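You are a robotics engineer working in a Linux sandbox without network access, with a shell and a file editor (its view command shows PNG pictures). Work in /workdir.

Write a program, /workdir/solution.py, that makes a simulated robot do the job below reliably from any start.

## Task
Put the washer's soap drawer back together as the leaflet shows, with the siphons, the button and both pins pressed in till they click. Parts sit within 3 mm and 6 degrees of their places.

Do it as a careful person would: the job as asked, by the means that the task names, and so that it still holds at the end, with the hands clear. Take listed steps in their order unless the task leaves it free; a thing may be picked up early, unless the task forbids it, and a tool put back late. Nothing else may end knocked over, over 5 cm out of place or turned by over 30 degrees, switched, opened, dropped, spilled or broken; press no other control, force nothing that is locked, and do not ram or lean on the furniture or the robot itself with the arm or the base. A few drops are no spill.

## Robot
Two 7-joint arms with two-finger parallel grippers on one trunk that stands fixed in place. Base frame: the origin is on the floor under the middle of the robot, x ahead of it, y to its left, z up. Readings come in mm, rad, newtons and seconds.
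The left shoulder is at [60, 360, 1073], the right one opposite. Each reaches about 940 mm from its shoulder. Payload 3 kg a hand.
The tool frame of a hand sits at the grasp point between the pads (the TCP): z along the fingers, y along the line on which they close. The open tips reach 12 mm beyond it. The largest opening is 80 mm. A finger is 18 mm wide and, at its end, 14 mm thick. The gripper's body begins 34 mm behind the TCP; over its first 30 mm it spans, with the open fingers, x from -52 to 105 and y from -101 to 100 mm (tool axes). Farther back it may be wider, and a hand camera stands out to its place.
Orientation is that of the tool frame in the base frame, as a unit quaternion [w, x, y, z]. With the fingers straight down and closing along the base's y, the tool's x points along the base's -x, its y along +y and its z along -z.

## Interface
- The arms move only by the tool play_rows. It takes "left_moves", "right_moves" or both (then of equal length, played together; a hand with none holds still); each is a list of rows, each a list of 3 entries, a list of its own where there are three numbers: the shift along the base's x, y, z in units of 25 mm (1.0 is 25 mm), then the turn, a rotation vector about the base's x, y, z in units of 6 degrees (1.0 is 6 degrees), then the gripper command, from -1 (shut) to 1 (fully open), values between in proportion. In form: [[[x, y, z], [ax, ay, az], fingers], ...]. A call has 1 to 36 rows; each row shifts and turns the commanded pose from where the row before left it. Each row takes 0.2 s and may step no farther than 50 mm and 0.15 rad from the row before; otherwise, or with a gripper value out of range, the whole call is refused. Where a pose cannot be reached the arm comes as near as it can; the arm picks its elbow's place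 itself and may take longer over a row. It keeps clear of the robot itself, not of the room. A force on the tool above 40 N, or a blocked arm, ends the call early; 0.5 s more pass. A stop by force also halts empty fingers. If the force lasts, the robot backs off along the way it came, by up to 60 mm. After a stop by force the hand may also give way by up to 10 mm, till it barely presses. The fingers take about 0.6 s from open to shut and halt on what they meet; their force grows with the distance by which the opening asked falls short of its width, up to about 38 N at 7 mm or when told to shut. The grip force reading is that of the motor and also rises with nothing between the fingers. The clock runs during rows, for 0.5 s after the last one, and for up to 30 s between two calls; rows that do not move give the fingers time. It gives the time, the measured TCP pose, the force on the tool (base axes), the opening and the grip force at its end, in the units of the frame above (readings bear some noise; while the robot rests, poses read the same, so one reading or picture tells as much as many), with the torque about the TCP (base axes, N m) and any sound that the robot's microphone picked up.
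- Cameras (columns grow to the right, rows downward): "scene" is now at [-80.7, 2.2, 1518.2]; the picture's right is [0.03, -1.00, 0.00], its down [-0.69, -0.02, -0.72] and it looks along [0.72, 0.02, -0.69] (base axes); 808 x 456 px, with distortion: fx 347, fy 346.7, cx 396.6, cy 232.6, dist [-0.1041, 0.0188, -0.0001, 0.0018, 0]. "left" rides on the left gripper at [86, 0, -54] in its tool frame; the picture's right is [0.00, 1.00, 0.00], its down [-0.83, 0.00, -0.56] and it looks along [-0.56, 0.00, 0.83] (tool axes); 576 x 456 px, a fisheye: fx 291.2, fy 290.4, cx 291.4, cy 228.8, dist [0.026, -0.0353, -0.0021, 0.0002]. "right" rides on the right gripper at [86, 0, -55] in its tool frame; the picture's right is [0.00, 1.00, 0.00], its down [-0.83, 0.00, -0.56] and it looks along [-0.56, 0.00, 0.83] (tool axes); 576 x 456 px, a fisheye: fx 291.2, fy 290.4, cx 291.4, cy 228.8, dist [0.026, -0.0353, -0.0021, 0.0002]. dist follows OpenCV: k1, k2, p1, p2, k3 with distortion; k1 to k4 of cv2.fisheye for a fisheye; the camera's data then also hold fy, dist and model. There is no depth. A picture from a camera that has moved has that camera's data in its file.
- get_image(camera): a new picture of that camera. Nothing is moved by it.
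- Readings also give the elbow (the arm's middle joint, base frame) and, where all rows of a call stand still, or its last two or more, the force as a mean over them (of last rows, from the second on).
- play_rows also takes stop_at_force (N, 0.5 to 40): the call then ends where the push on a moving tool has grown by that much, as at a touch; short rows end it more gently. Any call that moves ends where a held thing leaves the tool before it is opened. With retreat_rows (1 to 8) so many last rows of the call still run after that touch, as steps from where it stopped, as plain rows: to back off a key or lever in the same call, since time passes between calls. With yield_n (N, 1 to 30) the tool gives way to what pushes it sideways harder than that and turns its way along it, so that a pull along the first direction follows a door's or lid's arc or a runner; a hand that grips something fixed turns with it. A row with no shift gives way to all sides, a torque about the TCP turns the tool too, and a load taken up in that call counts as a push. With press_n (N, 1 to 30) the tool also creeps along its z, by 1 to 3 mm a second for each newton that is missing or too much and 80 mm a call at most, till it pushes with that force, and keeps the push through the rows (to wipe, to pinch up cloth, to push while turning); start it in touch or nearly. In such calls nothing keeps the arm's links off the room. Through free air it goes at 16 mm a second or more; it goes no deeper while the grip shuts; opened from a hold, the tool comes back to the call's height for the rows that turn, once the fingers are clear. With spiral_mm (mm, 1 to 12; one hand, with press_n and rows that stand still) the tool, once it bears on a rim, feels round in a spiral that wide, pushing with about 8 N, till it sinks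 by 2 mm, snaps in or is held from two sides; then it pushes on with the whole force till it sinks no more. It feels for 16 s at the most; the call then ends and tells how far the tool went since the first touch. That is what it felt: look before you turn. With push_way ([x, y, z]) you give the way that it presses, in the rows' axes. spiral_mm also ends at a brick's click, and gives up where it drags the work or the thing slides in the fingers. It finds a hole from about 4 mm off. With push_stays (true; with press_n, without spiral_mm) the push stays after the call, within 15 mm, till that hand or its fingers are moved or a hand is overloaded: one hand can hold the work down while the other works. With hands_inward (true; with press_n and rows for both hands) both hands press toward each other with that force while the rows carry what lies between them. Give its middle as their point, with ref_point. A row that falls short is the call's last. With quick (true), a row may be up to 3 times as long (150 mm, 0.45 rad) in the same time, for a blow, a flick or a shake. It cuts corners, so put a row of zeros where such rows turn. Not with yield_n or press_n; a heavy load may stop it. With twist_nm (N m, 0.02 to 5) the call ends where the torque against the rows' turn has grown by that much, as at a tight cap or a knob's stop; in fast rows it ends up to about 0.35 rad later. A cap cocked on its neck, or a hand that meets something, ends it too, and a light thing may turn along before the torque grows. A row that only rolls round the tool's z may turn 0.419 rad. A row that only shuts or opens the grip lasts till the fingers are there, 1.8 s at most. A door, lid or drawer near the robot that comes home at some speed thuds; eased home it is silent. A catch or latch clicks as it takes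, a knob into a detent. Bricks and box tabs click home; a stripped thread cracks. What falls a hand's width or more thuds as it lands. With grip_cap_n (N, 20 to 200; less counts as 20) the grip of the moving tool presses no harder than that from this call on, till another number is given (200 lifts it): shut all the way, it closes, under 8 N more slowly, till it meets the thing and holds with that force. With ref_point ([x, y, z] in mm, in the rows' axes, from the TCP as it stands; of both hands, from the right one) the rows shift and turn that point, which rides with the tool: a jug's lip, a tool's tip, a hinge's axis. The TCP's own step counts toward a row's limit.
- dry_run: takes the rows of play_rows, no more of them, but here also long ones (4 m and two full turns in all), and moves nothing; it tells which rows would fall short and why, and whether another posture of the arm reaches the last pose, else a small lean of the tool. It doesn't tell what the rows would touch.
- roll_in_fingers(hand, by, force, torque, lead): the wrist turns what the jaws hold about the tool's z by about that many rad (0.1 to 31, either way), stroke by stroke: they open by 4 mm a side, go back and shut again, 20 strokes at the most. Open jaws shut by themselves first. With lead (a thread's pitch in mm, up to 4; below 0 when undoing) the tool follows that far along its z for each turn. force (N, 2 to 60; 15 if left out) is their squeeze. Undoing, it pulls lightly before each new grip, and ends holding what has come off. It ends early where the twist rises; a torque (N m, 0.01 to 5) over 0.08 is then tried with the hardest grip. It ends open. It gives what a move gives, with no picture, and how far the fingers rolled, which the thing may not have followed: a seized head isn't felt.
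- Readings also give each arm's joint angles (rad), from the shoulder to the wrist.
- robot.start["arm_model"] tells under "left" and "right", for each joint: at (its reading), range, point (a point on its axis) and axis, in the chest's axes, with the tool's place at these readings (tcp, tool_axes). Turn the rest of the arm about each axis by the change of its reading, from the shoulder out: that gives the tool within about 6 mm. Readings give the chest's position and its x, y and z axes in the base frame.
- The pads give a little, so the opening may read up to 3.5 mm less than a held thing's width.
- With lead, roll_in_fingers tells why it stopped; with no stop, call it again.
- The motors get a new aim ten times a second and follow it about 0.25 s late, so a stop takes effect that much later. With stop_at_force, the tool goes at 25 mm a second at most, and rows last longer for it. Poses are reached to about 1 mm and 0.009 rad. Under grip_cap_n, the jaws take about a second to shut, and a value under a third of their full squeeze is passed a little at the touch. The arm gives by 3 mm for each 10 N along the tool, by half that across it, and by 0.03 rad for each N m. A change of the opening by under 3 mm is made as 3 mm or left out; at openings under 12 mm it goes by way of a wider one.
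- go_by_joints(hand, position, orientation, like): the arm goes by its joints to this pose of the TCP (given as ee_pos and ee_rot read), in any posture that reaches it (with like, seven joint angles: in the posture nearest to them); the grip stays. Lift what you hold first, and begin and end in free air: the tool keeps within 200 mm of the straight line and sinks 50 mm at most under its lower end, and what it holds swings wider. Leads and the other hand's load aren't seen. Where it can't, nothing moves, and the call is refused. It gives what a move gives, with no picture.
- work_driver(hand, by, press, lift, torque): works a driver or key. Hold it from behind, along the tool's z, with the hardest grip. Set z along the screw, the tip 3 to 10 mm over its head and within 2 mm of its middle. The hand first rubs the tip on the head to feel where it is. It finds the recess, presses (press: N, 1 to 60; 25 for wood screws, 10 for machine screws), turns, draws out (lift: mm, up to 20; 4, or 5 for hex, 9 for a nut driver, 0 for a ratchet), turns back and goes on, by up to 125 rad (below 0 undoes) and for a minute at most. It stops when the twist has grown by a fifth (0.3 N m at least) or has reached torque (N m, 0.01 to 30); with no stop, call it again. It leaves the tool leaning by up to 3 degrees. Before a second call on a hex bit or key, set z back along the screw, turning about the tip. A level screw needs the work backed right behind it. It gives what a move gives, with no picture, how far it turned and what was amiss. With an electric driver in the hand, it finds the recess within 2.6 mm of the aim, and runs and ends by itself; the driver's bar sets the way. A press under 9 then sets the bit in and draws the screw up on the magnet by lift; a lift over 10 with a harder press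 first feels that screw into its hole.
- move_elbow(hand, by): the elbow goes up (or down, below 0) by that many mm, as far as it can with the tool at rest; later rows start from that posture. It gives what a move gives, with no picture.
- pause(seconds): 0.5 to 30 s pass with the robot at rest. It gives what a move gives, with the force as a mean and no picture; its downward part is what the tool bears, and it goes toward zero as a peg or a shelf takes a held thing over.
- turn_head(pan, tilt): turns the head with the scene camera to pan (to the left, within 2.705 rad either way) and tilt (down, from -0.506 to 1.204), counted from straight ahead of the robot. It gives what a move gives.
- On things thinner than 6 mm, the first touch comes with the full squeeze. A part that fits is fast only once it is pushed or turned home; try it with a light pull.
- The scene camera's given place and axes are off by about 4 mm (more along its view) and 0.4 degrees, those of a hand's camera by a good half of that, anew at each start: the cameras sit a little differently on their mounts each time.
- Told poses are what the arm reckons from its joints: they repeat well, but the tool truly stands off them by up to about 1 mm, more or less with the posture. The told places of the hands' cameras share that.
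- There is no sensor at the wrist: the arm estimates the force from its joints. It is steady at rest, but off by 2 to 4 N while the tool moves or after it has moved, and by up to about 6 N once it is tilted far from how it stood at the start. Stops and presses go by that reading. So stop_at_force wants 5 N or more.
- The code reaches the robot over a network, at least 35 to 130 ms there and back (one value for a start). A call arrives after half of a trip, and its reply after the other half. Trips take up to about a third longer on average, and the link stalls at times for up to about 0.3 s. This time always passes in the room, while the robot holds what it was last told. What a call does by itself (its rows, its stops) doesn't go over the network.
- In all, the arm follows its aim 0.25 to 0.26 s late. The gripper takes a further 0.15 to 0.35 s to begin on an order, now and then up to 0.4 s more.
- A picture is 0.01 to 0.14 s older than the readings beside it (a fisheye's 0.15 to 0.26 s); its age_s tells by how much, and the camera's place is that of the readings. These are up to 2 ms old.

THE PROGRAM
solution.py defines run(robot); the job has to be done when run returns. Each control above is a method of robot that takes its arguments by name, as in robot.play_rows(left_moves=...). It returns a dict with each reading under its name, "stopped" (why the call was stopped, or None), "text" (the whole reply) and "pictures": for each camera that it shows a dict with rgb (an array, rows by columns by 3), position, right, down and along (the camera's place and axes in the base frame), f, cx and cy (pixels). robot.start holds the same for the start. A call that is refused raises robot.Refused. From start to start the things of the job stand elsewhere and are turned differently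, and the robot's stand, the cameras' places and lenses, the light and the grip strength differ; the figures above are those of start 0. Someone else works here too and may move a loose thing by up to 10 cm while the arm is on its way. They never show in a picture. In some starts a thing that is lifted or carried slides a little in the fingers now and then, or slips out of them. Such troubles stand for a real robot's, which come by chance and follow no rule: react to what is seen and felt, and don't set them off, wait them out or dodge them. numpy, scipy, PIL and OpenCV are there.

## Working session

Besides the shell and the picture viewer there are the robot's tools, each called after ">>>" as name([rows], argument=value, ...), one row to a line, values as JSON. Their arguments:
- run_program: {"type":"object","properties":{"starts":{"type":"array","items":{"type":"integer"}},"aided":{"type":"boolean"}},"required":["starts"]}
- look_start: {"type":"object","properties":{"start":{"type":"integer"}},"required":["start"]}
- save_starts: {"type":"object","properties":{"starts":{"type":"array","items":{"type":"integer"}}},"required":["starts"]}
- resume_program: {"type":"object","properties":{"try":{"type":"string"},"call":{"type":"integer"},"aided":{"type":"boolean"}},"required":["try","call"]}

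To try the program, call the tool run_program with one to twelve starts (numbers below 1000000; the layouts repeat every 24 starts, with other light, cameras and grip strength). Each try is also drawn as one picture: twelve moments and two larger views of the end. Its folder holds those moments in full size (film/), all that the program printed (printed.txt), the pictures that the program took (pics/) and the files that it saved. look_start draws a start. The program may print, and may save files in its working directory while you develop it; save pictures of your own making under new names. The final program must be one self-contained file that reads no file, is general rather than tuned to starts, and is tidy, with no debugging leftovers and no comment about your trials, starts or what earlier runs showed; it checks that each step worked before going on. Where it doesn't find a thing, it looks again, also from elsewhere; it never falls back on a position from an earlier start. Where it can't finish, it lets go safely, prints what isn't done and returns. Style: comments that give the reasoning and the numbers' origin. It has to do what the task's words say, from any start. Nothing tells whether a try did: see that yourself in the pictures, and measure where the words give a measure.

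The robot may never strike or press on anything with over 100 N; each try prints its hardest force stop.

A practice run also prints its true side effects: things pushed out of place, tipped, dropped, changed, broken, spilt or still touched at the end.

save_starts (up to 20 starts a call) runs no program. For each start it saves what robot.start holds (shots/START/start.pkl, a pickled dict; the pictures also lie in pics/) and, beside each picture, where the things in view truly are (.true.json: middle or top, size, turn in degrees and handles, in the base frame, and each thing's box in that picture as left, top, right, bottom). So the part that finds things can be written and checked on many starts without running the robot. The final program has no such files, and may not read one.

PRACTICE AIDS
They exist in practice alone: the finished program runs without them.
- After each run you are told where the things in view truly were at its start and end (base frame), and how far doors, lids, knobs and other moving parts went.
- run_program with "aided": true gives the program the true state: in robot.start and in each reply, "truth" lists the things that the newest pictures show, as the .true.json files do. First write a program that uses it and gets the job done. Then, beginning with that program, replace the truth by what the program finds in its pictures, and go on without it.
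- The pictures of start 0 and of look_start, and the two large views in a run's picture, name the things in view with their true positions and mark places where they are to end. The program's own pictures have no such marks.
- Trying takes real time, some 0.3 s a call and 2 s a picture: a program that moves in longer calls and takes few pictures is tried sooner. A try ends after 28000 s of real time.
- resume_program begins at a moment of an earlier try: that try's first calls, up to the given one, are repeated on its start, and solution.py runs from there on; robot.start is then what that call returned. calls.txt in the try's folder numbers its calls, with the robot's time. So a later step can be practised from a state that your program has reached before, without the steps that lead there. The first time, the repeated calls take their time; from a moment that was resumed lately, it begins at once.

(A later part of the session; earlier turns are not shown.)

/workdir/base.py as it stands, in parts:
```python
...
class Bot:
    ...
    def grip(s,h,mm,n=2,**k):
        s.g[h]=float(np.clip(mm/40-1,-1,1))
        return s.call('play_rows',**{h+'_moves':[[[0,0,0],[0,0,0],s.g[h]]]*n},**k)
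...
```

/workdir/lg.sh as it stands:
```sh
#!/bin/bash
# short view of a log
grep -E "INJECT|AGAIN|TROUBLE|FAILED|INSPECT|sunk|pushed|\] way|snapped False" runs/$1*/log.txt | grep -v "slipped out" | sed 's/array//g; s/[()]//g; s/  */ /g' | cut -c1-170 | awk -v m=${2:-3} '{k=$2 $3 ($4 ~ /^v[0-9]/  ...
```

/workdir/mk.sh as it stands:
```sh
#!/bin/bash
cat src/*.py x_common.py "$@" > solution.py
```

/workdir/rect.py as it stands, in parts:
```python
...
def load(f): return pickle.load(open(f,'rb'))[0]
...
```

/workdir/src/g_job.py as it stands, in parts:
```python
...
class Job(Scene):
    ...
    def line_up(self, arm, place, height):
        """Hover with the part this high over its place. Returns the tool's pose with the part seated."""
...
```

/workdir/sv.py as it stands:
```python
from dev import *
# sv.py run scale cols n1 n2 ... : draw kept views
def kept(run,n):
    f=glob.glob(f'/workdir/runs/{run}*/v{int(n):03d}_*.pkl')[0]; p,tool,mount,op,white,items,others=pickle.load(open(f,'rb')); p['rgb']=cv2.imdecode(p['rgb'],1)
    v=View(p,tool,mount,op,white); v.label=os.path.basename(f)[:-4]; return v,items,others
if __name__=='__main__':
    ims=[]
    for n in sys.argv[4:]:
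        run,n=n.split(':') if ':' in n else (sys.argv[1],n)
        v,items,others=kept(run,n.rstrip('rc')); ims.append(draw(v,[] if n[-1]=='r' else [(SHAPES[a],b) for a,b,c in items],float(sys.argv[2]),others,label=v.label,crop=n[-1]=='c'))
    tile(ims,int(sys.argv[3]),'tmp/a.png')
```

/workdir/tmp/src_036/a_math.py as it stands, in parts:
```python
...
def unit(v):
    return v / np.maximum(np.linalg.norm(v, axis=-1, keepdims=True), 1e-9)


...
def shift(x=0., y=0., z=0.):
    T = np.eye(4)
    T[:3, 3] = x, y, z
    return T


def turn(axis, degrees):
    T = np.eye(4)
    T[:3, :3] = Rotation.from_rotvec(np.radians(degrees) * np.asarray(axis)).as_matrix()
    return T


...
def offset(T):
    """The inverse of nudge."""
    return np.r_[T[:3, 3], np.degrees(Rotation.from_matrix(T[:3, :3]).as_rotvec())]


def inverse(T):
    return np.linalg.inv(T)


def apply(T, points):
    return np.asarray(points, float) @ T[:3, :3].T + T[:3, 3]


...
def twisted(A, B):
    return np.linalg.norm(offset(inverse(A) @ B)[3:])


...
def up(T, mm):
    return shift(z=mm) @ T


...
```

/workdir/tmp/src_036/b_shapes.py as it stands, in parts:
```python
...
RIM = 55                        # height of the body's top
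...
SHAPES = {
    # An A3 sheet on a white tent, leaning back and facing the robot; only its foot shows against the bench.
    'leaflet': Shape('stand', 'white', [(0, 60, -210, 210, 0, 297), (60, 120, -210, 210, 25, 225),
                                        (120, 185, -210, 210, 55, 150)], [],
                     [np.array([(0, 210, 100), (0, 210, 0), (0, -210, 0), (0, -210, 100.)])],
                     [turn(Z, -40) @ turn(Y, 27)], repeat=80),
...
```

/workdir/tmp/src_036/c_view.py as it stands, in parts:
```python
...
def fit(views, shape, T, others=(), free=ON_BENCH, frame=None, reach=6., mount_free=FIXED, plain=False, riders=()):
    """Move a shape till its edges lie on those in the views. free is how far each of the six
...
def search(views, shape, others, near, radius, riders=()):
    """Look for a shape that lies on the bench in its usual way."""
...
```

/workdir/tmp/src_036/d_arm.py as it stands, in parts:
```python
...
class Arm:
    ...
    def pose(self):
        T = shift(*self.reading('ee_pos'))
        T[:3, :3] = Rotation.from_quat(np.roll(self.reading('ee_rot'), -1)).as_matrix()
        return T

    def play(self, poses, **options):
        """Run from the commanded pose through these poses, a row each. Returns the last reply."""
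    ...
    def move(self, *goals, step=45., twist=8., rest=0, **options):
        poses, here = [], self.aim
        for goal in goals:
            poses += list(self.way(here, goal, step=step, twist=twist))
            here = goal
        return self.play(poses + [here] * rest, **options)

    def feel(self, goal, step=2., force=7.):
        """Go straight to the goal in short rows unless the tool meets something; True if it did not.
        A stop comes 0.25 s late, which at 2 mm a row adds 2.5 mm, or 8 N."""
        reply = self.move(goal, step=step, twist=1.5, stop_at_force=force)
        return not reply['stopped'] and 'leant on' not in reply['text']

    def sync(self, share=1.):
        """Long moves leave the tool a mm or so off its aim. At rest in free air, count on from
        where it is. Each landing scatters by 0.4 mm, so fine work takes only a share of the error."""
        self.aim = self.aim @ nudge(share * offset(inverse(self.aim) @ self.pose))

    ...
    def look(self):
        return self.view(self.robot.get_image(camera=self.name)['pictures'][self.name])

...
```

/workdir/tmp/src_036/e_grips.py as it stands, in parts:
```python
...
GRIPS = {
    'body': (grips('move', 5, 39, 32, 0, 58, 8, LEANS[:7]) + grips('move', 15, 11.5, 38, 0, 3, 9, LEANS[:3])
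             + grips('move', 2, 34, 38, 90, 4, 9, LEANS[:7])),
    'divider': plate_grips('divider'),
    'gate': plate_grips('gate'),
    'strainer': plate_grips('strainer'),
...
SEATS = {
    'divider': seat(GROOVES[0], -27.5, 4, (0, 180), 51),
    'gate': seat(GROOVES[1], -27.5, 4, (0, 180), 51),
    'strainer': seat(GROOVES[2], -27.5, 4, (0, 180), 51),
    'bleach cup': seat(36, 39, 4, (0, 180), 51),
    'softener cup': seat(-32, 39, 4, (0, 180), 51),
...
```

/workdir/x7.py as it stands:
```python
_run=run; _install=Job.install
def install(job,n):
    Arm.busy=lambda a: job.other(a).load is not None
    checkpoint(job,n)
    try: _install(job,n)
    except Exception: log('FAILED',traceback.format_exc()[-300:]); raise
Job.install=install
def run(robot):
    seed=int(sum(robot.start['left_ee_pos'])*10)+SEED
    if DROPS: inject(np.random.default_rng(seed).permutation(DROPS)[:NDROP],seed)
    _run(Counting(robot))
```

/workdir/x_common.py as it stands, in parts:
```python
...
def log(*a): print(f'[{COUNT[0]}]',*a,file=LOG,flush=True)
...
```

```bash
cd /workdir && cat > t64.py <<'E'
from sv import *
import re
out=[]
for run in sorted(glob.glob('runs/040*'))+sorted(glob.glob('runs/036*')):
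    seen=set()
    for f in sorted(glob.glob(run+'/v*_load*cup.pkl'))[::-1]:
        n=int(os.path.basename(f)[1:4]); v,items,_=kept(run[5:],n); name,T,T0=items[0]
        if name in seen: continue
        seen.add(name)
        b=[x for k in(n-1,n-2) for x in glob.glob(f'{run}/v{k:03d}_body.pkl')][0]; B=pickle.load(open(b,'rb'))[5][0][1]
        g=GRIPS[name][0]; c=fit([v],SHAPES[name],T,free=(3,0,5,.1,6,5),frame=v.tool,reach=2,plain=True)
        foot=lambda P: apply(inverse(v.tool)@P,np.zeros(3))
        o=offset(inverse(v.tool)@c.pose@turn(Z,0 if (inverse(v.tool)@c.pose@g.pose)[0,0]>0 else 180)@g.pose)
        print(run[5:],name,'cam y side',int(np.sign(apply(inverse(B),v.eye)[1]-39)),'free fit',o,f'{c.share:.2f}','foot diff',foot(c.pose)-foot(T)); out.append(np.r_[o,foot(c.pose)-foot(T)])
print(np.median(out,0))
E
python t64.py
```

```text
040_start122 softener cup cam y side -1 free fit [-1.81 -0.01  1.78  0.01  1.27 -0.06] 0.60 foot diff [ 0.18 -0.01 -0.07]
040_start122 bleach cup cam y side 1 free fit [ 0.03 -0.01 -1.61 -0.04  2.39 -0.41] 0.90 foot diff [0.04 0.02 0.  ]
040_start128 softener cup cam y side -1 free fit [-1.33 -0.    0.56 -0.1   0.68  0.65] 0.82 foot diff [-0.65  0.03  0.53]
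040_start128 bleach cup cam y side -1 free fit [-2.94 -0.03  1.76  0.07  3.67  0.44] 0.80 foot diff [0.   0.   0.02]
040_start131 softener cup cam y side 1 free fit [-2.06 -0.    0.81  0.12  0.84 -0.36] 0.94 foot diff [ 0.11 -0.02 -0.08]
040_start131 bleach cup cam y side 1 free fit [-1.07  0.    0.68 -0.07  2.32 -0.24] 0.92 foot diff [0.47 0.02 0.03]
040_start134 softener cup cam y side 1 free fit [-0.5   0.   -0.57  0.1   0.62 -0.65] 0.88 foot diff [-0.07 -0.03  0.21]
040_start134 bleach cup cam y side 1 free fit [-0.44 -0.   -0.51 -0.03  0.59  0.  ] 0.89 foot diff [-0.01  0.01  0.18]
036_start114 softener cup cam y side 1 free fit [-1.02 -0.    1.11  0.02  0.03 -0.41] 0.97 foot diff [-0.73  0.    0.51]
036_start114 bleach cup cam y side -1 free fit [-1.16  0.    2.08 -0.   -0.11 -0.58] 0.91 foot diff [-1.07  0.02  0.91]
036_start115 softener cup cam y side -1 free fit [-1.8  -0.    0.24 -0.02  1.18 -0.42] 0.91 foot diff [-0.8  -0.    0.77]
036_start115 bleach cup cam y side -1 free fit [-1.76 -0.    1.25 -0.06  0.68 -0.29] 0.94 foot diff [-1.13  0.04  0.66]
036_start116 softener cup cam y side 1 free fit [-1.33 -0.    0.86  0.08 -0.07 -0.46] 0.86 foot diff [-1.09 -0.02  0.78]
036_start116 bleach cup cam y side 1 free fit [-1.2   0.    0.95 -0.01 -0.19 -0.06] 0.93 foot diff [-1.02  0.02  0.47]
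036_start117 softener cup cam y side -1 free fit [-0.9   0.    0.32 -0.   -0.59 -0.86] 0.92 foot diff [-1.14 -0.    1.  ]
036_start117 bleach cup cam y side -1 free fit [-0.96  0.    0.39  0.    0.38 -0.02] 0.74 foot diff [-0.55 -0.01  0.47]
036_start118 softener cup cam y side -1 free fit [-0.24 -0.    1.38  0.   -0.04 -0.57] 0.91 foot diff [-0.21 -0.    0.16]
036_start118 bleach cup cam y side -1 free fit [-0.13 -0.    1.06  0.01 -0.3  -0.07] 0.90 foot diff [-0.26 -0.01  0.14]
036_start119 softener cup cam y side -1 free fit [-0.96 -0.    1.14 -0.02 -0.61 -0.11] 0.94 foot diff [-1.06  0.01  0.59]
036_start119 bleach cup cam y side -1 free fit [-1.11  0.    1.07 -0.03  0.18 -0.29] 0.83 foot diff [-0.78  0.02  0.45]
036_start120 softener cup cam y side -1 free fit [-0.39  0.    1.26 -0.05 -0.28 -0.61] 0.90 foot diff [-0.46  0.01  0.3 ]
036_start120 bleach cup cam y side -1 free fit [-0.68  0.    0.81 -0.07  0.05 -0.93] 0.69 foot diff [-0.49  0.02  0.37]
036_start121 softener cup cam y side -1 free fit [-2.02 -0.04  1.94  0.35  0.37  4.81] 0.80 foot diff [ 0.08  0.   -0.09]
036_start121 bleach cup cam y side -1 free fit [-3.72 -0.02  1.85  0.17  1.14 -0.2 ] 0.86 foot diff [-0.11 -0.03  0.02]
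036_start126 softener cup cam y side -1 free fit [-0.9  -0.    1.33  0.01 -0.19 -0.18] 0.86 foot diff [-0.88 -0.01  0.17]
036_start126 bleach cup cam y side 1 free fit [-1.02  0.   -0.1  -0.02  0.01 -0.16] 0.96 foot diff [-0.77  0.01  0.45]
036_start132 softener cup cam y side -1 free fit [-0.86  0.    1.12  0.02  0.01 -0.96] 0.81 foot diff [-0.76  0.    1.  ]
036_start132 bleach cup cam y side -1 free fit [-0.9  -0.    1.3   0.07  0.47 -0.42] 0.86 foot diff [-0.47 -0.02  0.45]
036_start133 softener cup cam y side -1 free fit [-0.8   0.   -0.04 -0.07  0.07 -0.59] 0.86 foot diff [-0.71  0.03  0.79]
036_start133 bleach cup cam y side -1 free fit [ 0.09 -0.   -0.17 -0.07 -0.08 -0.68] 0.79 foot diff [ 0.03  0.03 -0.04]
036_start157 softener cup cam y side -1 free fit [-0.91  0.    0.85 -0.02  1.11  0.19] 0.97 foot diff [-0.12  0.01  0.33]
036_start157 bleach cup cam y side -1 free fit [-0.78  0.   -0.49 -0.04  0.21 -0.75] 0.85 foot diff [-0.53  0.01  0.48]
[-0.96 -0.    0.9  -0.01  0.19 -0.32 -0.51  0.    0.41]
```

```bash
cd /workdir && cat > xe.py <<'E'
DROPS=[]; SEED=0
_lower=Job.lower; DONE=set()
def lower(job,arm,goal,entry,wiggle):
    name=arm.load.name
    if 'cup' in name and name not in DONE:
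        DONE.add(name); place=inverse(job.at['body'])@goal@arm.load.pose; place=min(SEATS[name].poses,key=lambda p:twisted(p,place))
        for d in (-1.5,-2.5,1.,-3.5,1.8,2.6):
            g=goal@shift(x=d)
            arm.feel(up(g,entry+9),3,8); arm.sync(); arm.feel(up(g,entry+6),3,8); arm.sync(.5); arm.feel(up(g,entry+3),3,8)
            o=offset(inverse(goal)@arm.pose)[0]
            r=arm.play([up(g,h) for h in np.arange(entry+3,entry-5.1,-1.3)],stop_at_force=7)
            o2=offset(inverse(goal)@arm.pose)
            arm.move(up(arm.aim,goal[2,3]+entry+10-arm.aim[2,3]),step=6,rest=1); arm.sync()
            v=arm.look(); c=fit([v],SHAPES[name],arm.pose@arm.load.pose,free=(3,0,5,.1,6,5),frame=v.tool,reach=4,plain=True)
            log('PROBE',name,d,f'{o:.1f} {o2[0]:.1f} h {-o2[2]:.1f}','STOP' if r['stopped'] else 'in','load',offset(inverse(v.tool)@c.pose@arm.load.grip.pose),f'{c.share:.2f}')
            goal=job.line_up(arm,place,entry+10)
    return _lower(job,arm,goal,entry,wiggle)
Job.lower=lower
for k in list(SEATS)[5:]+list(SEATS)[:3]: del SEATS[k]
E
./mk.sh xe.py x7.py
```

```text
(no output)
```

>>> run_program(starts=[134,128,104,118])

```text
start 134: the program ran to its end; ended at 232 s after 169 calls; force stops 0; side effects: none; picture: runs/041_start134/film.png
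truly, at the start (base frame, mm): soap drawer body middle [524.0, 65.0, 772.0], turned 26.0 degrees; strainer middle [708.0, 343.0, 778.0], turned -105.0 degrees; gel gate middle [695.0, 295.0, 779.0], turned -105.0 degrees; prewash divider middle [721.0, 391.0, 778.0], turned -105.0 degrees; softener cup middle [718.0, -11.0, 762.0], turned 122.0 degrees; bleach cup middle [482.0, 377.0, 762.0], turned -117.0 degrees; cup cover middle [693.0, -217.0, 749.0], turned -11.0 degrees; drawer front middle [410.0, -149.0, 775.0], turned 1.0 degrees; softener siphon middle [695.0, -434.0, 751.0], turned 179.0 degrees; bleach siphon middle [556.0, -423.0, 751.0], turned -169.0 degrees; release button middle [856.0, -284.0, 751.0], turned -26.0 degrees; locking pin middle [769.0, -343.0, 748.0], turned -110.0 degrees; locking pin middle [549.0, -98.0, 748.0], turned -40.0 degrees; pin holder middle [630.0, -350.0, 752.0], turned -90.0 degrees; draining block middle [708.0, 343.0, 751.0], turned -105.0 degrees
truly, at the end (base frame, mm): soap drawer body middle [523.0, 68.0, 772.0], turned 26.0 degrees; strainer middle [708.0, 343.0, 778.0], turned -105.0 degrees; gel gate middle [695.0, 295.0, 779.0], turned -105.0 degrees; prewash divider middle [721.0, 391.0, 778.0], turned -105.0 degrees; softener cup middle [473.0, 87.0, 766.0], turned -153.0 degrees; bleach cup middle [535.0, 117.0, 766.0], turned -154.0 degrees; cup cover middle [693.0, -217.0, 749.0], turned -11.0 degrees; drawer front middle [410.0, -149.0, 775.0], turned 1.0 degrees; softener siphon middle [695.0, -434.0, 751.0], turned 179.0 degrees; bleach siphon middle [556.0, -423.0, 751.0], turned -169.0 degrees; release button middle [856.0, -284.0, 751.0], turned -26.0 degrees; locking pin middle [769.0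, -343.0, 748.0], turned -110.0 degrees; locking pin middle [549.0, -98.0, 748.0], turned -40.0 degrees; pin holder middle [630.0, -350.0, 752.0], turned -90.0 degrees
All parts were fitted.

start 128: the program ran to its end; ended at 224 s after 171 calls; force stops 0; side effects: none; picture: runs/041_start128/film.png
truly, at the start (base frame, mm): soap drawer body middle [594.0, 128.0, 772.0], turned -174.0 degrees; strainer middle [724.0, 355.0, 778.0], turned -87.0 degrees; gel gate middle [726.0, 305.0, 779.0], turned -87.0 degrees; prewash divider middle [722.0, 405.0, 778.0], turned -87.0 degrees; softener cup middle [584.0, 319.0, 762.0], turned -64.0 degrees; bleach cup middle [491.0, 420.0, 762.0], turned -94.0 degrees; cup cover middle [812.0, 78.0, 749.0], turned -110.0 degrees; drawer front middle [852.0, -335.0, 775.0], turned 169.0 degrees; softener siphon middle [522.0, -12.0, 751.0], turned -85.0 degrees; bleach siphon middle [697.0, -71.0, 751.0], turned 162.0 degrees; release button middle [498.0, -304.0, 751.0], turned -100.0 degrees; locking pin middle [639.0, -408.0, 748.0], turned -88.0 degrees; locking pin middle [618.0, -161.0, 748.0], turned 109.0 degrees; draining block middle [724.0, 355.0, 751.0], turned -87.0 degrees; pin holder middle [680.0, -350.0, 752.0], turned -90.0 degrees
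truly, at the end (base frame, mm): soap drawer body middle [594.0, 129.0, 772.0], turned -174.0 degrees; strainer middle [724.0, 355.0, 778.0], turned -87.0 degrees; gel gate middle [726.0, 305.0, 779.0], turned -87.0 degrees; prewash divider middle [722.0, 405.0, 778.0], turned -87.0 degrees; softener cup middle [633.0, 94.0, 766.0], turned 6.0 degrees; bleach cup middle [566.0, 87.0, 766.0], turned 6.0 degrees; cup cover middle [812.0, 78.0, 749.0], turned -110.0 degrees; drawer front middle [852.0, -335.0, 775.0], turned 169.0 degrees; softener siphon middle [522.0, -12.0, 751.0], turned -85.0 degrees; bleach siphon middle [697.0, -71.0, 751.0], turned 162.0 degrees; release button middle [498.0, -304.0, 751.0], turned -100.0 degrees; locking pin middle [639.0, -408.0, 748.0], turned -88.0 degrees; locking pin middle [618.0, -161.0, 748.0], turned 109.0 degrees; pin holder middle [680.0, -350.0, 752.0], turned -90.0 degrees
All parts were fitted.

start 104: the program ran to its end; ended at 311 s after 205 calls; force stops 0; side effects: none; picture: runs/041_start104/film.png
truly, at the start (base frame, mm): soap drawer body middle [594.0, 128.0, 772.0], turned -174.0 degrees; strainer middle [724.0, 355.0, 778.0], turned -87.0 degrees; gel gate middle [726.0, 305.0, 779.0], turned -87.0 degrees; prewash divider middle [722.0, 405.0, 778.0], turned -87.0 degrees; softener cup middle [584.0, 319.0, 762.0], turned -64.0 degrees; bleach cup middle [491.0, 420.0, 762.0], turned -94.0 degrees; cup cover middle [812.0, 78.0, 749.0], turned -110.0 degrees; drawer front middle [852.0, -335.0, 775.0], turned 169.0 degrees; softener siphon middle [522.0, -12.0, 751.0], turned -85.0 degrees; bleach siphon middle [697.0, -71.0, 751.0], turned 162.0 degrees; release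 button middle [498.0, -304.0, 751.0], turned -100.0 degrees; locking pin middle [639.0, -408.0, 748.0], turned -88.0 degrees; locking pin middle [618.0, -161.0, 748.0], turned 109.0 degrees; draining block middle [724.0, 355.0, 751.0], turned -87.0 degrees; pin holder middle [680.0, -350.0, 752.0], turned -90.0 degrees
truly, at the end (base frame, mm): soap drawer body middle [593.0, 137.0, 772.0], turned -174.0 degrees; strainer middle [724.0, 355.0, 778.0], turned -87.0 degrees; gel gate middle [726.0, 305.0, 779.0], turned -87.0 degrees; prewash divider middle [722.0, 405.0, 778.0], turned -87.0 degrees; softener cup middle [633.0, 103.0, 766.0], turned 7.0 degrees; bleach cup middle [565.0, 95.0, 766.0], turned -174.0 degrees; cup cover middle [812.0, 78.0, 749.0], turned -110.0 degrees; drawer front middle [852.0, -335.0, 775.0], turned 169.0 degrees; softener siphon middle [522.0, -12.0, 751.0], turned -85.0 degrees; bleach siphon middle [697.0, -71.0, 751.0], turned 162.0 degrees; release button middle [498.0, -304.0, 751.0], turned -100.0 degrees; locking pin middle [639.0, -408.0, 748.0], turned -88.0 degrees; locking pin middle [618.0, -161.0, 748.0], turned 109.0 degrees; pin holder middle [680.0, -350.0, 752.0], turned -90.0 degrees
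All parts were fitted.

start 118: the program ran to its end; ended at 367 s after 224 calls; force stops 0; side effects: none; picture: runs/041_start118/film.png
truly, at the start (base frame, mm): soap drawer body middle [616.0, 128.0, 772.0], turned -86.0 degrees; strainer middle [631.0, 369.0, 778.0], turned -79.0 degrees; gel gate middle [641.0, 320.0, 779.0], turned -79.0 degrees; prewash divider middle [621.0, 418.0, 778.0], turned -79.0 degrees; softener cup middle [461.0, 504.0, 762.0], turned 49.0 degrees; bleach cup middle [804.0, 431.0, 762.0], turned -147.0 degrees; cup cover middle [446.0, 241.0, 749.0], turned -125.0 degrees; drawer front middle [440.0, 59.0, 775.0], turned -51.0 degrees; softener siphon middle [434.0, -43.0, 751.0], turned 169.0 degrees; bleach siphon middle [509.0, -319.0, 751.0], turned -38.0 degrees; release button middle [527.0, -63.0, 751.0], turned 174.0 degrees; locking pin middle [738.0, 5.0, 748.0], turned -73.0 degrees; locking pin middle [740.0, -296.0, 748.0], turned 148.0 degrees; pin holder middle [630.0, -250.0, 752.0], turned -90.0 degrees; draining block middle [631.0, 369.0, 751.0], turned -79.0 degrees
truly, at the end (base frame, mm): soap drawer body middle [609.0, 126.0, 772.0], turned -85.0 degrees; strainer middle [631.0, 369.0, 778.0], turned -79.0 degrees; gel gate middle [641.0, 320.0, 779.0], turned -79.0 degrees; prewash divider middle [621.0, 418.0, 778.0], turned -79.0 degrees; softener cup middle [644.0, 165.0, 766.0], turned -85.0 degrees; bleach cup middle [650.0, 97.0, 766.0], turned -84.0 degrees; cup cover middle [446.0, 241.0, 749.0], turned -125.0 degrees; drawer front middle [440.0, 59.0, 775.0], turned -51.0 degrees; softener siphon middle [434.0, -43.0, 751.0], turned 169.0 degrees; bleach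 siphon middle [509.0, -319.0, 751.0], turned -38.0 degrees; release button middle [527.0, -63.0, 751.0], turned 174.0 degrees; locking pin middle [738.0, 5.0, 748.0], turned -73.0 degrees; locking pin middle [740.0, -296.0, 748.0], turned 148.0 degrees; draining block middle [631.0, 369.0, 751.0], turned -79.0 degrees
All parts were fitted.
```

```bash
cd /workdir; for s in 134 128 104 118; do echo == $s; grep "PROBE\|TROUBLE\|AGAIN" runs/041_start$s/log.txt | sed 's/  */ /g' | cut -c1-150; done
```

```text
== 134
[38] PROBE bleach cup -1.5 -1.1 -1.6 h 46.4 in load [-0.4 0. 0.2 -0. 0.5 0.5] 0.89
[45] PROBE bleach cup -2.5 -3.1 -3.2 h 46.4 in load [-0.5 -0. 0.2 -0. 0.6 0.5] 0.91
[54] PROBE bleach cup 1.0 1.4 0.1 h 50.7 STOP load [-0.3 0. 0.2 -0.1 0.8 0.5] 0.93
[61] PROBE bleach cup -3.5 -3.8 -3.8 h 46.6 in load [-0.4 -0. 0.2 -0. 0.8 0.2] 0.93
[70] PROBE bleach cup 1.8 2.3 1.3 h 49.1 STOP load [-0.6 -0. 0.1 -0. 3.4 0.3] 0.96
[77] PROBE bleach cup 2.6 3.3 2.2 h 48.2 STOP load [-0.7 0. 0.1 -0. 3.7 0.2] 0.94
[106] PROBE softener cup -1.5 -1.1 -1.6 h 46.1 in load [ 0.2 -0. 0.2 -0. 0.8 0.4] 0.93
[113] PROBE softener cup -2.5 -3.2 -2.5 h 46.9 in load [ 0.2 0. 0.2 -0. 0.6 0.5] 0.92
[122] PROBE softener cup 1.0 0.9 0.0 h 49.4 STOP load [-0.1 0. 0.1 -0. 2.9 0.7] 0.95
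[129] PROBE softener cup -3.5 -3.4 -3.3 h 46.6 in load [-0.2 -0. 0.1 -0. 2.9 0.7] 0.89
[138] PROBE softener cup 1.8 1.9 1.7 h 48.4 STOP load [-0.4 -0. 0.2 -0. 4.4 0.3] 0.95
[147] PROBE softener cup 2.6 2.9 2.5 h 47.3 in load [-0.2 -0. 0.1 0. 4.6 0.3] 0.96
== 128
[38] PROBE bleach cup -1.5 -1.9 -1.9 h 46.4 in load [-1.4 -0. 0.8 -0. 0.9 -0.2] 0.85
[47] PROBE bleach cup -2.5 -2.3 -2.3 h 46.4 in load [-1.4 0. 0.8 -0. 0.9 -0.2] 0.87
[56] PROBE bleach cup 1.0 1.1 0.8 h 46.5 in load [-1.3 -0. 0.7 0. 0.7 -0.2] 0.82
[63] PROBE bleach cup -3.5 -3.3 -3.7 h 51.1 STOP load [-1.4 -0. 0.8 -0. 0.8 -0.2] 0.84
[72] PROBE bleach cup 1.8 1.9 2.0 h 46.3 in load [-1.3 0. 0.8 0. 0.8 -0. ] 0.79
[79] PROBE bleach cup 2.6 2.9 1.8 h 50.5 STOP load [-1.1 -0. 0.5 -0. 2.2 -0.2] 0.89
[108] PROBE softener cup -1.5 -1.8 -1.3 h 46.6 in load [-0.8 0. 0.7 -0. 1. 0.8] 0.86
[115] PROBE softener cup -2.5 -2.8 -2.4 h 46.3 in load [-0.9 -0. 0.7 -0. 1.1 0.8] 0.84
[124] PROBE softener cup 1.0 1.4 0.8 h 49.9 STOP load [-0.9 0. 0.7 -0. 2.1 0.8] 0.85
[131] PROBE softener cup -3.5 -4.2 -3.9 h 51.1 STOP load [-1. 0. 0.7 -0. 1.4 1. ] 0.83
[140] PROBE softener cup 1.8 1.9 1.2 h 50.1 STOP load [-0.9 -0. 0.7 -0. 1.8 0.9] 0.85
[149] PROBE softener cup 2.6 2.7 1.9 h 50.4 STOP load [-0.8 0. 0.6 -0. 2.4 1. ] 0.82
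== 104
[38] PROBE bleach cup -1.5 -2.0 -2.0 h 46.2 in load [-2.9 0. 1.3 -0. 1.1 -0.5] 0.92
[45] PROBE bleach cup -2.5 -3.1 -3.0 h 46.6 in load [-2.9 0. 1.4 -0. 1.1 -0.5] 0.91
[54] PROBE bleach cup 1.0 -0.2 -0.2 h 46.2 in load [-2.9 0. 1.4 -0. 1.1 -0.5] 0.89
[61] PROBE bleach cup -3.5 -3.8 -3.7 h 46.4 in load [-2.9 0. 1.3 -0. 1.1 -0.5] 0.92
[70] PROBE bleach cup 1.8 1.1 0.3 h 49.9 STOP load [-3. 0. 1.4 -0. 3.4 -0.9] 0.86
[79] PROBE bleach cup 2.6 1.5 1.4 h 48.7 in load [-2.9 0. 1.4 0. 3.2 -1. ] 0.85
[90] TROUBLE swung 27.440292513432095
[103] AGAIN bleach cup v032 0.88 [611.2 -20. 762.4] tilt 0 in body [ 2.3 154.8 22.4] true []
[144] PROBE softener cup -1.5 -2.1 -1.9 h 46.0 in load [-2.3 0. 0.9 0.1 0.9 0.7] 0.78
[151] PROBE softener cup -2.5 -3.2 -3.0 h 46.3 in load [-2.3 0. 0.9 0.1 0.8 0.8] 0.80
[160] PROBE softener cup 1.0 0.1 -0.9 h 50.1 in load [-2.3 0.1 0.8 0.1 2.3 -0. ] 0.87
[167] PROBE softener cup -3.5 -4.3 -4.4 h 46.6 in load [-2.5 0.1 0.9 0.1 2.8 0. ] 0.86
[176] PROBE softener cup 1.8 0.8 0.9 h 49.6 STOP load [-2.4 0.1 0.8 0.1 3.9 -0.2] 0.85
[185] PROBE softener cup 2.6 -1.2 -1.7 h 50.6 STOP load [-2.8 0.1 0.9 -0. 6.1 -0.6] 0.80
== 118
[38] PROBE bleach cup -1.5 -0.8 -1.4 h 46.5 in load [-0.5 0. -0.4 -0. -0.1 0.2] 0.84
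[45] PROBE bleach cup -2.5 -2.6 -2.6 h 46.5 in load [-0.4 0. -0.4 -0. -0.3 0.2] 0.90
[54] PROBE bleach cup 1.0 2.0 0.4 h 50.1 in load [-0.7 -0. -0.4 -0. 2.7 0.4] 0.90
[61] PROBE bleach cup -3.5 -3.7 -3.5 h 45.3 in load [-0.7 -0. -0.5 -0. 2.6 0.3] 0.92
[70] PROBE bleach cup 1.8 1.8 1.1 h 49.1 in load [-0.9 0. -0.4 -0. 4.2 0.8] 0.92
[81] PROBE bleach cup 2.6 -1.7 -3.3 h 50.3 in load [-1.3 0. -0.4 -0. 7. 0.9] 0.87
[103] TROUBLE the softener cup slipped out of the fingers
[111] AGAIN softener cup v031 0.74 [706.8 213.3 762.9] tilt 0 in body [-75.9 95.9 22.9] true []
[129] PROBE softener cup -1.5 -1.2 -1.3 h 46.5 in load [-0.8 0. -1.1 0. -0.3 -0.3] 0.93
[136] PROBE softener cup -2.5 -3.1 -3.3 h 51.4 STOP load [-0.6 -0. -1.1 -0. -1.2 -0.3] 0.93
[145] PROBE softener cup 1.0 0.8 0.8 h 46.6 in load [-0.6 -0. -1.1 -0. -1.2 -0.3] 0.94
[152] PROBE softener cup -3.5 -3.3 -3.9 h 51.1 STOP load [-0.6 -0. -1.1 -0. -1.6 -0.6] 0.94
[161] PROBE softener cup 1.8 2.6 1.4 h 50.9 STOP load [-1.2 0. -1.2 -0. 2.7 0.2] 0.95
[170] PROBE softener cup 2.6 0.4 -0.1 h 50.4 STOP load [-1.6 -0. -1.1 -0. 5.4 0.2] 0.91
[181] TROUBLE swung 31.593767023196463
[194] AGAIN softener cup v066 0.86 [ 649.5 -116.3 761.8] tilt 0 in body [249.1 18.8 21.8] true []
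```

```bash
cd /workdir && cat > xe.py <<'E'
DROPS=[]; SEED=0
_lower=Job.lower; DONE=set()
def lower(job,arm,goal,entry,wiggle):
    name=arm.load.name
    if name in('gate','bleach siphon','softener siphon','cover','button','front','first pin','second pin') and name not in DONE:
        DONE.add(name); place=inverse(job.at['body'])@goal@arm.load.pose; place=min(SEATS[name].poses,key=lambda p:twisted(p,place))
        low=max(entry,RIM-place[2,3])+10
        for d in (-.9,.9,-1.8,1.8,-2.7,2.7):
            g=shift(*d*unit(goal[:3,0]*[1,1,0]))@goal
            arm.feel(up(g,entry+9),3,8); arm.sync(); arm.feel(up(g,entry+6),3,8); arm.sync(.5); arm.feel(up(g,entry+3),3,8)
            o=(arm.pose-goal)[:3,3]; ax=unit(goal[:3,0]*[1,1,0])
            r=arm.play([up(g,h) for h in np.arange(entry+3,entry-5.1,-1.3)],stop_at_force=7)
            o2=(arm.pose-goal)[:3,3]
            log('PROBE',name,d,f'{o@ax:.1f} {o2@ax:.1f} y {o2@goal[:3,1]:.1f} h {o2[2]-entry:.1f}','STOP' if r['stopped'] else 'in')
            arm.move(up(arm.aim,goal[2,3]+low-arm.aim[2,3]),step=6,rest=1); arm.sync()
            goal=job.line_up(arm,place,low)
    if 'cup' in name: goal=goal@shift(x=-1.2)
    return _lower(job,arm,goal,entry,wiggle)
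Job.lower=lower
E
./mk.sh xe.py x7.py
```

```text
(no output)
```

>>> run_program(starts=[134,128,131,135])

```text
start 134: the program ran to its end; ended at 1124 s after 727 calls; force stops 0; side effects: none; picture: runs/042_start134/film.png
truly, at the start (base frame, mm): soap drawer body middle [524.0, 65.0, 772.0], turned 26.0 degrees; strainer middle [708.0, 343.0, 778.0], turned -105.0 degrees; gel gate middle [695.0, 295.0, 779.0], turned -105.0 degrees; prewash divider middle [721.0, 391.0, 778.0], turned -105.0 degrees; softener cup middle [718.0, -11.0, 762.0], turned 122.0 degrees; bleach cup middle [482.0, 377.0, 762.0], turned -117.0 degrees; cup cover middle [693.0, -217.0, 749.0], turned -11.0 degrees; drawer front middle [410.0, -149.0, 775.0], turned 1.0 degrees; softener siphon middle [695.0, -434.0, 751.0], turned 179.0 degrees; bleach siphon middle [556.0, -423.0, 751.0], turned -169.0 degrees; release button middle [856.0, -284.0, 751.0], turned -26.0 degrees; locking pin middle [769.0, -343.0, 748.0], turned -110.0 degrees; locking pin middle [549.0, -98.0, 748.0], turned -40.0 degrees; pin holder middle [630.0, -350.0, 752.0], turned -90.0 degrees; draining block middle [708.0, 343.0, 751.0], turned -105.0 degrees
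truly, at the end (base frame, mm): soap drawer body middle [524.0, 67.0, 772.0], turned 26.0 degrees; strainer middle [450.0, 0.0, 776.0], turned 26.0 degrees; gel gate middle [510.0, 30.0, 777.0], turned 26.0 degrees; prewash divider middle [564.0, 56.0, 777.0], turned 26.0 degrees; softener cup middle [475.0, 86.0, 766.0], turned -154.0 degrees; bleach cup middle [536.0, 116.0, 766.0], turned -155.0 degrees; cup cover middle [506.0, 101.0, 804.0], turned 26.0 degrees; drawer front middle [630.0, 117.0, 775.0], turned 25.0 degrees; softener siphon middle [475.0, 86.0, 781.0], turned -153.0 degrees; bleach siphon middle [536.0, 116.0, 781.0], turned -156.0 degrees; release button middle [415.0, 57.0, 794.0], turned 106.0 degrees; locking pin middle [634.0, 73.0, 796.0], turned 124.0 degrees; locking pin middle [598.0, 148.0, 796.0], turned 128.0 degrees; pin holder middle [630.0, -350.0, 752.0], turned -90.0 degrees
All parts were fitted.

start 128: the program ran to its end; ended at 1205 s after 799 calls; force stops 0; side effects: none; picture: runs/042_start128/film.png
truly, at the start (base frame, mm): soap drawer body middle [594.0, 128.0, 772.0], turned -174.0 degrees; strainer middle [724.0, 355.0, 778.0], turned -87.0 degrees; gel gate middle [726.0, 305.0, 779.0], turned -87.0 degrees; prewash divider middle [722.0, 405.0, 778.0], turned -87.0 degrees; softener cup middle [584.0, 319.0, 762.0], turned -64.0 degrees; bleach cup middle [491.0, 420.0, 762.0], turned -94.0 degrees; cup cover middle [812.0, 78.0, 749.0], turned -110.0 degrees; drawer front middle [852.0, -335.0, 775.0], turned 169.0 degrees; softener siphon middle [522.0, -12.0, 751.0], turned -85.0 degrees; bleach siphon middle [697.0, -71.0, 751.0], turned 162.0 degrees; release button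 middle [498.0, -304.0, 751.0], turned -100.0 degrees; locking pin middle [639.0, -408.0, 748.0], turned -88.0 degrees; locking pin middle [618.0, -161.0, 748.0], turned 109.0 degrees; draining block middle [724.0, 355.0, 751.0], turned -87.0 degrees; pin holder middle [680.0, -350.0, 752.0], turned -90.0 degrees
truly, at the end (base frame, mm): soap drawer body middle [599.0, 129.0, 772.0], turned -175.0 degrees; strainer middle [692.0, 165.0, 776.0], turned -175.0 degrees; gel gate middle [625.0, 159.0, 777.0], turned -175.0 degrees; prewash divider middle [565.0, 153.0, 777.0], turned -175.0 degrees; softener cup middle [639.0, 93.0, 766.0], turned 5.0 degrees; bleach cup middle [571.0, 87.0, 766.0], turned 5.0 degrees; cup cover middle [605.0, 90.0, 804.0], turned 5.0 degrees; drawer front middle [483.0, 119.0, 775.0], turned -175.0 degrees; softener siphon middle [639.0, 93.0, 781.0], turned -173.0 degrees; bleach siphon middle [571.0, 87.0, 781.0], turned -178.0 degrees; release button middle [705.0, 100.0, 794.0], turned 95.0 degrees; locking pin middle [494.0, 162.0, 797.0], turned -92.0 degrees; locking pin middle [502.0, 78.0, 796.0], turned 8.0 degrees
All parts were fitted.

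start 131: the program ran to its end; ended at 1041 s after 712 calls; force stops 0; side effects: none; picture: runs/042_start131/film.png
truly, at the start (base frame, mm): soap drawer body middle [588.0, 143.0, 772.0], turned 79.0 degrees; strainer middle [660.0, 383.0, 778.0], turned -69.0 degrees; gel gate middle [678.0, 337.0, 779.0], turned -69.0 degrees; prewash divider middle [642.0, 430.0, 778.0], turned -69.0 degrees; softener cup middle [782.0, 213.0, 762.0], turned 98.0 degrees; bleach cup middle [642.0, 559.0, 762.0], turned -89.0 degrees; cup cover middle [484.0, 485.0, 749.0], turned 68.0 degrees; drawer front middle [618.0, -335.0, 775.0], turned 98.0 degrees; softener siphon middle [789.0, -87.0, 751.0], turned -106.0 degrees; bleach siphon middle [442.0, 167.0, 751.0], turned 131.0 degrees; release button middle [515.0, -116.0, 751.0], turned 12.0 degrees; locking pin middle [745.0, -30.0, 748.0], turned -102.0 degrees; locking pin middle [541.0, -237.0, 748.0], turned 149.0 degrees; draining block middle [660.0, 383.0, 751.0], turned -69.0 degrees; pin holder middle [680.0, -250.0, 752.0], turned -90.0 degrees
truly, at the end (base frame, mm): soap drawer body middle [598.0, 113.0, 772.0], turned -117.0 degrees; strainer middle [616.0, 211.0, 776.0], turned -117.0 degrees; gel gate middle [586.0, 151.0, 777.0], turned -117.0 degrees; prewash divider middle [559.0, 98.0, 777.0], turned -117.0 degrees; softener cup middle [649.0, 127.0, 766.0], turned 63.0 degrees; bleach cup middle [618.0, 66.0, 766.0], turned -117.0 degrees; cup cover middle [632.0, 96.0, 804.0], turned 63.0 degrees; drawer front middle [544.0, 8.0, 775.0], turned -117.0 degrees; softener siphon middle [649.0, 127.0, 781.0], turned -116.0 degrees; bleach siphon middle [618.0,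 66.0, 781.0], turned -115.0 degrees; release button middle [679.0, 186.0, 794.0], turned 154.0 degrees; locking pin middle [514.0, 42.0, 796.0], turned 143.0 degrees; locking pin middle [589.0, 4.0, 796.0], turned 140.0 degrees; draining block middle [660.0, 383.0, 751.0], turned -69.0 degrees
All parts were fitted.

start 135: the program ran to its end; ended at 1187 s after 759 calls; force stops 1, the hardest at 40 N; side effects: none; picture: runs/042_start135/film.png
truly, at the start (base frame, mm): soap drawer body middle [728.0, 112.0, 772.0], turned 106.0 degrees; strainer middle [766.0, 354.0, 778.0], turned -59.0 degrees; gel gate middle [792.0, 311.0, 779.0], turned -59.0 degrees; prewash divider middle [740.0, 397.0, 778.0], turned -59.0 degrees; softener cup middle [483.0, 297.0, 762.0], turned -119.0 degrees; bleach cup middle [507.0, 482.0, 762.0], turned 77.0 degrees; cup cover middle [513.0, 138.0, 749.0], turned -93.0 degrees; drawer front middle [726.0, -137.0, 775.0], turned 176.0 degrees; softener siphon middle [590.0, -88.0, 751.0], turned 112.0 degrees; bleach siphon middle [520.0, 3.0, 751.0], turned 141.0 degrees; release button middle [648.0, -307.0, 751.0], turned -32.0 degrees; locking pin middle [484.0, -172.0, 748.0], turned -114.0 degrees; locking pin middle [661.0, -70.0, 748.0], turned -106.0 degrees; pin holder middle [680.0, -250.0, 752.0], turned -90.0 degrees; leaflet middle [959.0, -3.0, 873.0], turned -85.0 degrees; draining block middle [766.0, 354.0, 751.0], turned -59.0 degrees
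truly, at the end (base frame, mm): soap drawer body middle [667.0, 174.0, 772.0], turned -75.0 degrees; strainer middle [615.0, 259.0, 776.0], turned -75.0 degrees; gel gate middle [633.0, 195.0, 777.0], turned -75.0 degrees; prewash divider middle [649.0, 137.0, 776.0], turned -74.0 degrees; softener cup middle [696.0, 219.0, 766.0], turned -74.0 degrees; bleach cup middle [712.0, 154.0, 766.0], turned 105.0 degrees; cup cover middle [704.0, 186.0, 804.0], turned 105.0 degrees; drawer front middle [698.0, 61.0, 775.0], turned -75.0 degrees; softener siphon middle [696.0, 219.0, 781.0], turned -72.0 degrees; bleach siphon middle [712.0, 154.0, 781.0], turned -66.0 degrees; release button middle [677.0, 284.0, 794.0], turned -154.0 degrees; locking pin middle [734.0, 88.0, 796.0], turned -155.0 degrees; locking pin middle [653.0, 66.0, 796.0], turned -143.0 degrees
All parts were fitted.
```

```bash
cd /workdir; python - <<'E'
import re,collections
R=collections.defaultdict(lambda: collections.defaultdict(list))
for s in (134,128,131,135):
    for l in open(f'runs/042_start{s}/log.txt'):
        m=re.search(r'PROBE (.*?) (-?[\d.]+) (-?[\d.]+) (-?[\d.]+) y (-?[\d.]+) h (-?[\d.]+) (\w+)',l)
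        if m: R[m[1]][s].append((float(m[4]),float(m[5]),float(m[6]),m[7],float(m[2])))
for n,d in R.items():
    print(n)
    for s,v in d.items(): print('  ',s,'  '.join(f"{x:+.1f}/{y:+.1f}:{'X' if st=='STOP' else 'o'}{h:+.1f}" for x,y,h,st,dd in sorted(v,key=lambda t:t[4])))
E
for s in 134 128 131 135; do echo == $s; ./lg.sh 042_start$s | grep -v INSPECT; done; grep -B6 -A4 "above 40\|force stop\|40 N" runs/042_start135/log.txt | cut -c1-260 | head -30
```

```text
gate
   134 -2.9/-0.3:o-4.3  -1.3/-0.3:o-5.0  -0.4/-0.0:o-5.5  +1.2/-0.8:o-4.6  +2.7/+0.4:o-2.5  +2.7/+0.3:o-2.6
   128 -3.2/-0.2:o-2.3  -1.7/-0.1:o-4.3  -0.4/-0.0:o-4.7  +0.6/+0.4:o-4.7  +0.9/-0.6:o-4.8  +2.9/-0.3:X-2.1
   131 -3.3/+0.1:X-1.9  -1.7/+0.3:o-4.7  -0.5/-0.4:o-4.8  +1.2/-0.0:o-4.1  +1.6/+0.5:X-2.5  +2.6/+0.0:o-2.5
   135 -2.8/+0.4:o-5.1  -1.7/-0.3:o-4.5  -0.5/-0.7:o-5.2  +0.8/-0.3:o-5.1  +2.3/+0.1:X-1.8  +2.9/-0.5:X-1.8
bleach siphon
   134 -2.9/+0.6:X-1.3  -2.3/-0.0:X-1.1  -1.3/+0.0:o-4.7  +0.8/+0.1:o-4.6  +1.6/+0.3:X-1.0  +2.7/-0.2:X+0.8
   128 -3.2/-0.1:X+2.5  -2.1/+0.2:X+1.7  -1.1/-0.0:o-5.2  +0.5/-0.3:o-5.3  +1.8/+0.5:o-5.7  +2.7/-0.1:o-4.7
   131 -2.3/+0.6:X-0.8  -1.7/-0.4:o-0.6  -0.5/-0.0:o-4.8  +0.9/-0.7:o-4.6  +1.5/-0.2:o-5.0  +2.8/-0.6:o-0.9
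   135 -3.8/-0.0:X+1.2  -1.5/-0.0:o-4.5  -1.2/-0.2:o-4.7  +1.0/-0.3:o-5.0  +2.1/-0.2:o-4.8  +2.6/+0.3:o-4.6
softener siphon
   134 -2.5/-0.4:X-0.2  -1.6/+0.1:X-0.1  -1.3/-0.4:o-4.5  +0.8/-0.4:o-5.0  +1.1/-0.1:o-5.0  +3.0/+0.6:X+1.7
   128 -2.9/+0.5:X+0.5  -2.0/+0.5:X-0.6  -1.2/-0.3:o-5.0  +0.8/-0.1:o-4.1  +1.6/+0.0:o-4.2  +3.0/+0.1:o-4.9
   131 -2.8/-0.2:X-0.9  -1.8/-0.2:X-0.0  -0.5/-0.0:o-4.7  +1.2/+0.4:o-4.7  +2.1/-0.2:o-5.4  +2.3/-0.0:X+1.1
   135 -3.4/-0.0:X+1.6  -1.7/+0.7:X+0.5  -0.9/-0.5:o-5.7  +1.2/-0.1:o-4.4  +1.6/-0.2:o-4.9  +2.5/+0.2:o-5.7
cover
   134 -2.6/-0.4:X+0.6  -2.0/+0.2:o-4.5  -0.4/-0.3:o-5.2  +0.9/+0.4:o-4.5  +2.2/-0.2:X+0.8  +2.7/-0.6:X+0.7
   128 -3.1/+0.7:X+1.0  -2.3/+0.8:X+1.3  -1.5/+0.7:X+0.2  +0.6/-0.1:o-4.3  +2.1/+0.1:o-5.0  +2.4/+0.9:X+1.4
   131 -2.8/-0.1:X+1.3  -2.4/-0.1:X+1.0  -0.1/+0.2:o-5.4  +0.6/-0.0:o-4.7  +2.2/-0.1:o-5.5  +2.9/+0.3:o-4.9
   135 -3.3/-0.3:X+0.8  -2.0/-1.0:X+0.5  -0.9/-0.3:o-4.2  +0.3/-0.4:o-4.8  +2.2/+0.2:o-4.8  +2.6/-0.5:X+1.0
button
   134 -2.5/+0.3:X+1.0  -2.0/+0.3:X+0.8  -0.7/+0.1:o-5.0  +0.7/+0.2:o-4.4  +1.8/-0.1:o-5.1  +3.0/+0.1:X+0.6
   128 -2.7/+0.7:X+0.9  -2.1/-0.1:X+1.1  -1.0/-0.1:o-4.5  +1.0/-0.3:o-5.4  +1.3/-0.3:o-4.7  +2.8/+0.5:o-4.3
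   131 -2.6/+0.1:X+0.9  -1.6/+0.3:X+1.0  -1.1/+0.4:X+0.9  +1.1/+0.3:o-5.0  +1.4/+0.5:o-4.2  +2.3/-0.2:o-5.4
   135 -3.5/+0.2:X+0.3  -2.0/-0.1:o-5.0  -1.5/+0.3:X+0.3  +0.8/+0.2:o-5.3  +2.1/+0.6:o-5.2  +2.6/-0.6:X+0.4
front
   134 -2.4/+0.3:o-3.9  -1.8/-0.0:X+0.7  -1.2/+0.1:X+0.9  +1.0/-0.8:X-0.8  +1.2/-0.2:o-4.3  +2.5/-0.3:X+1.0
   128 -2.9/-0.5:o-4.9  -1.9/-0.7:o-3.9  -0.7/-1.3:X+7.5  +0.6/-0.4:X+6.7  +1.3/-0.3:o-4.6  +2.8/-0.2:o-3.9
   131 -2.8/+0.6:X-0.4  -2.1/+0.2:X-0.7  -0.9/+0.2:X-1.1  +0.6/+0.4:X-0.8  +1.8/+0.1:X-0.4  +2.5/+0.8:X-0.8
   135 -2.6/+0.0:o-3.5  -1.6/-0.1:o-4.7  -0.1/+0.2:X+0.5  +1.4/+0.4:X+0.4  +2.2/-0.0:o-2.8  +2.2/-0.2:o-4.9
first pin
   134 -3.4/-0.3:X+1.6  -2.5/+0.2:X+1.2  -2.1/-0.4:X+1.1  +0.8/+0.2:o-4.3  +2.0/+0.1:o-4.0  +2.2/-0.7:o-4.8
   128 -2.2/+0.4:o-4.4  -1.3/+0.4:o-4.6  -1.6/+0.2:o-3.7  +1.0/+0.2:X+1.2  +1.8/-0.1:X+1.1  +2.6/-0.1:X+1.3
   131 -3.0/+0.5:X+1.4  -1.4/+0.9:X+1.5  -0.6/+0.0:o-3.9  +0.9/+0.2:o-4.0  +1.8/+0.5:o-4.1  +2.5/+0.1:o-4.3
   135 -2.5/+0.3:X+2.3  -2.4/-0.1:X+1.7  -1.0/+0.8:X+1.2  +0.8/+0.1:o-4.3  +2.1/-0.3:o-4.4  +2.8/-0.3:o-4.1
second pin
   134 -3.0/-0.2:X+1.1  -1.7/+0.6:X+1.1  -1.3/+0.2:X+1.4  +1.1/+0.3:o-4.3  +1.8/+0.2:o-4.1  +2.0/+0.3:o-4.4
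   128 -2.6/-0.2:o-4.2  -1.5/-0.1:o-4.3  -0.3/-0.0:o-4.6  +1.4/+0.2:X+0.5  +1.9/-0.7:X+0.4  +2.8/+0.3:X+0.9
   131 -2.8/-0.3:X+1.3  -1.9/+0.7:X+1.3  -0.6/+0.6:o-4.5  +0.9/+0.0:o-4.6  +2.2/-0.2:o-4.5  +2.9/+0.2:o-4.7
   135 -2.4/-0.4:o-4.6  -1.4/+0.4:o-4.1  -0.5/-0.1:o-4.3  +1.1/+0.0:o-4.7  +1.4/-0.1:X+0.7  +2.2/-0.4:X+0.6
== 134
== 128
[313] way cover left seat w12 o28 lean10 [ 0. 0. 20.4] [-0. -0.2 -1. ]
[602] TROUBLE the first pin does not go into its place
[631] TROUBLE the first pin does not go into its place
[643] AGAIN first pin v200 0.72 [535.4 -90.7 744.6] tilt 90 in body [ 89.8 212.3 4.6] true []
[643] way first pin left pinch w6 o18 lean0 [-9.1 0. 7.5] [ 1. 0. -0.]
== 131
== 135
[192] AGAIN bleach siphon v043 0.93 [520.8 7.4 750.5] tilt 87 in body [ 126.6 -187.2 10.5] true []
[547] load front v153 0.88/288 [-0.2  0.1 -0.2  0.1  0.2  0.1] 7.6
[551] PROBE front 2.7 2.8 2.2 y -0.2 h -4.9 in
[553] locate body v154 0.80 0.80/398 [0.3 0.7 0.2 0.  0.  0.4]
[553] load front v155 0.91/287 [-0.2  0.1 -0.3  0.1  0.2  0.1] 7.6
[555] down [-0.5  0.2 53.9 -0.1 -0.  -0.3] F [-0.2  1.8 -1.4] 7.6
[558] down [ 0.1 -0.  -0.6 -0.   0.2 -0.4] F [-0.7  1.3  1.9] 7.6
[559]    >> stopped in row 1 (right hand): the force on the tool passed its limit at 40 N (the readings are from after the stop); the commanded pose is now the measured one
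[561] SEATED front true []
[561] == checkpoint first pin
[563] locate first pin v156 0.79 0.81/57 [ 0.1  0.4 -1.8 -1.3 -0.  -0. ]
[568] grasp first pin 5.0 6.0
```

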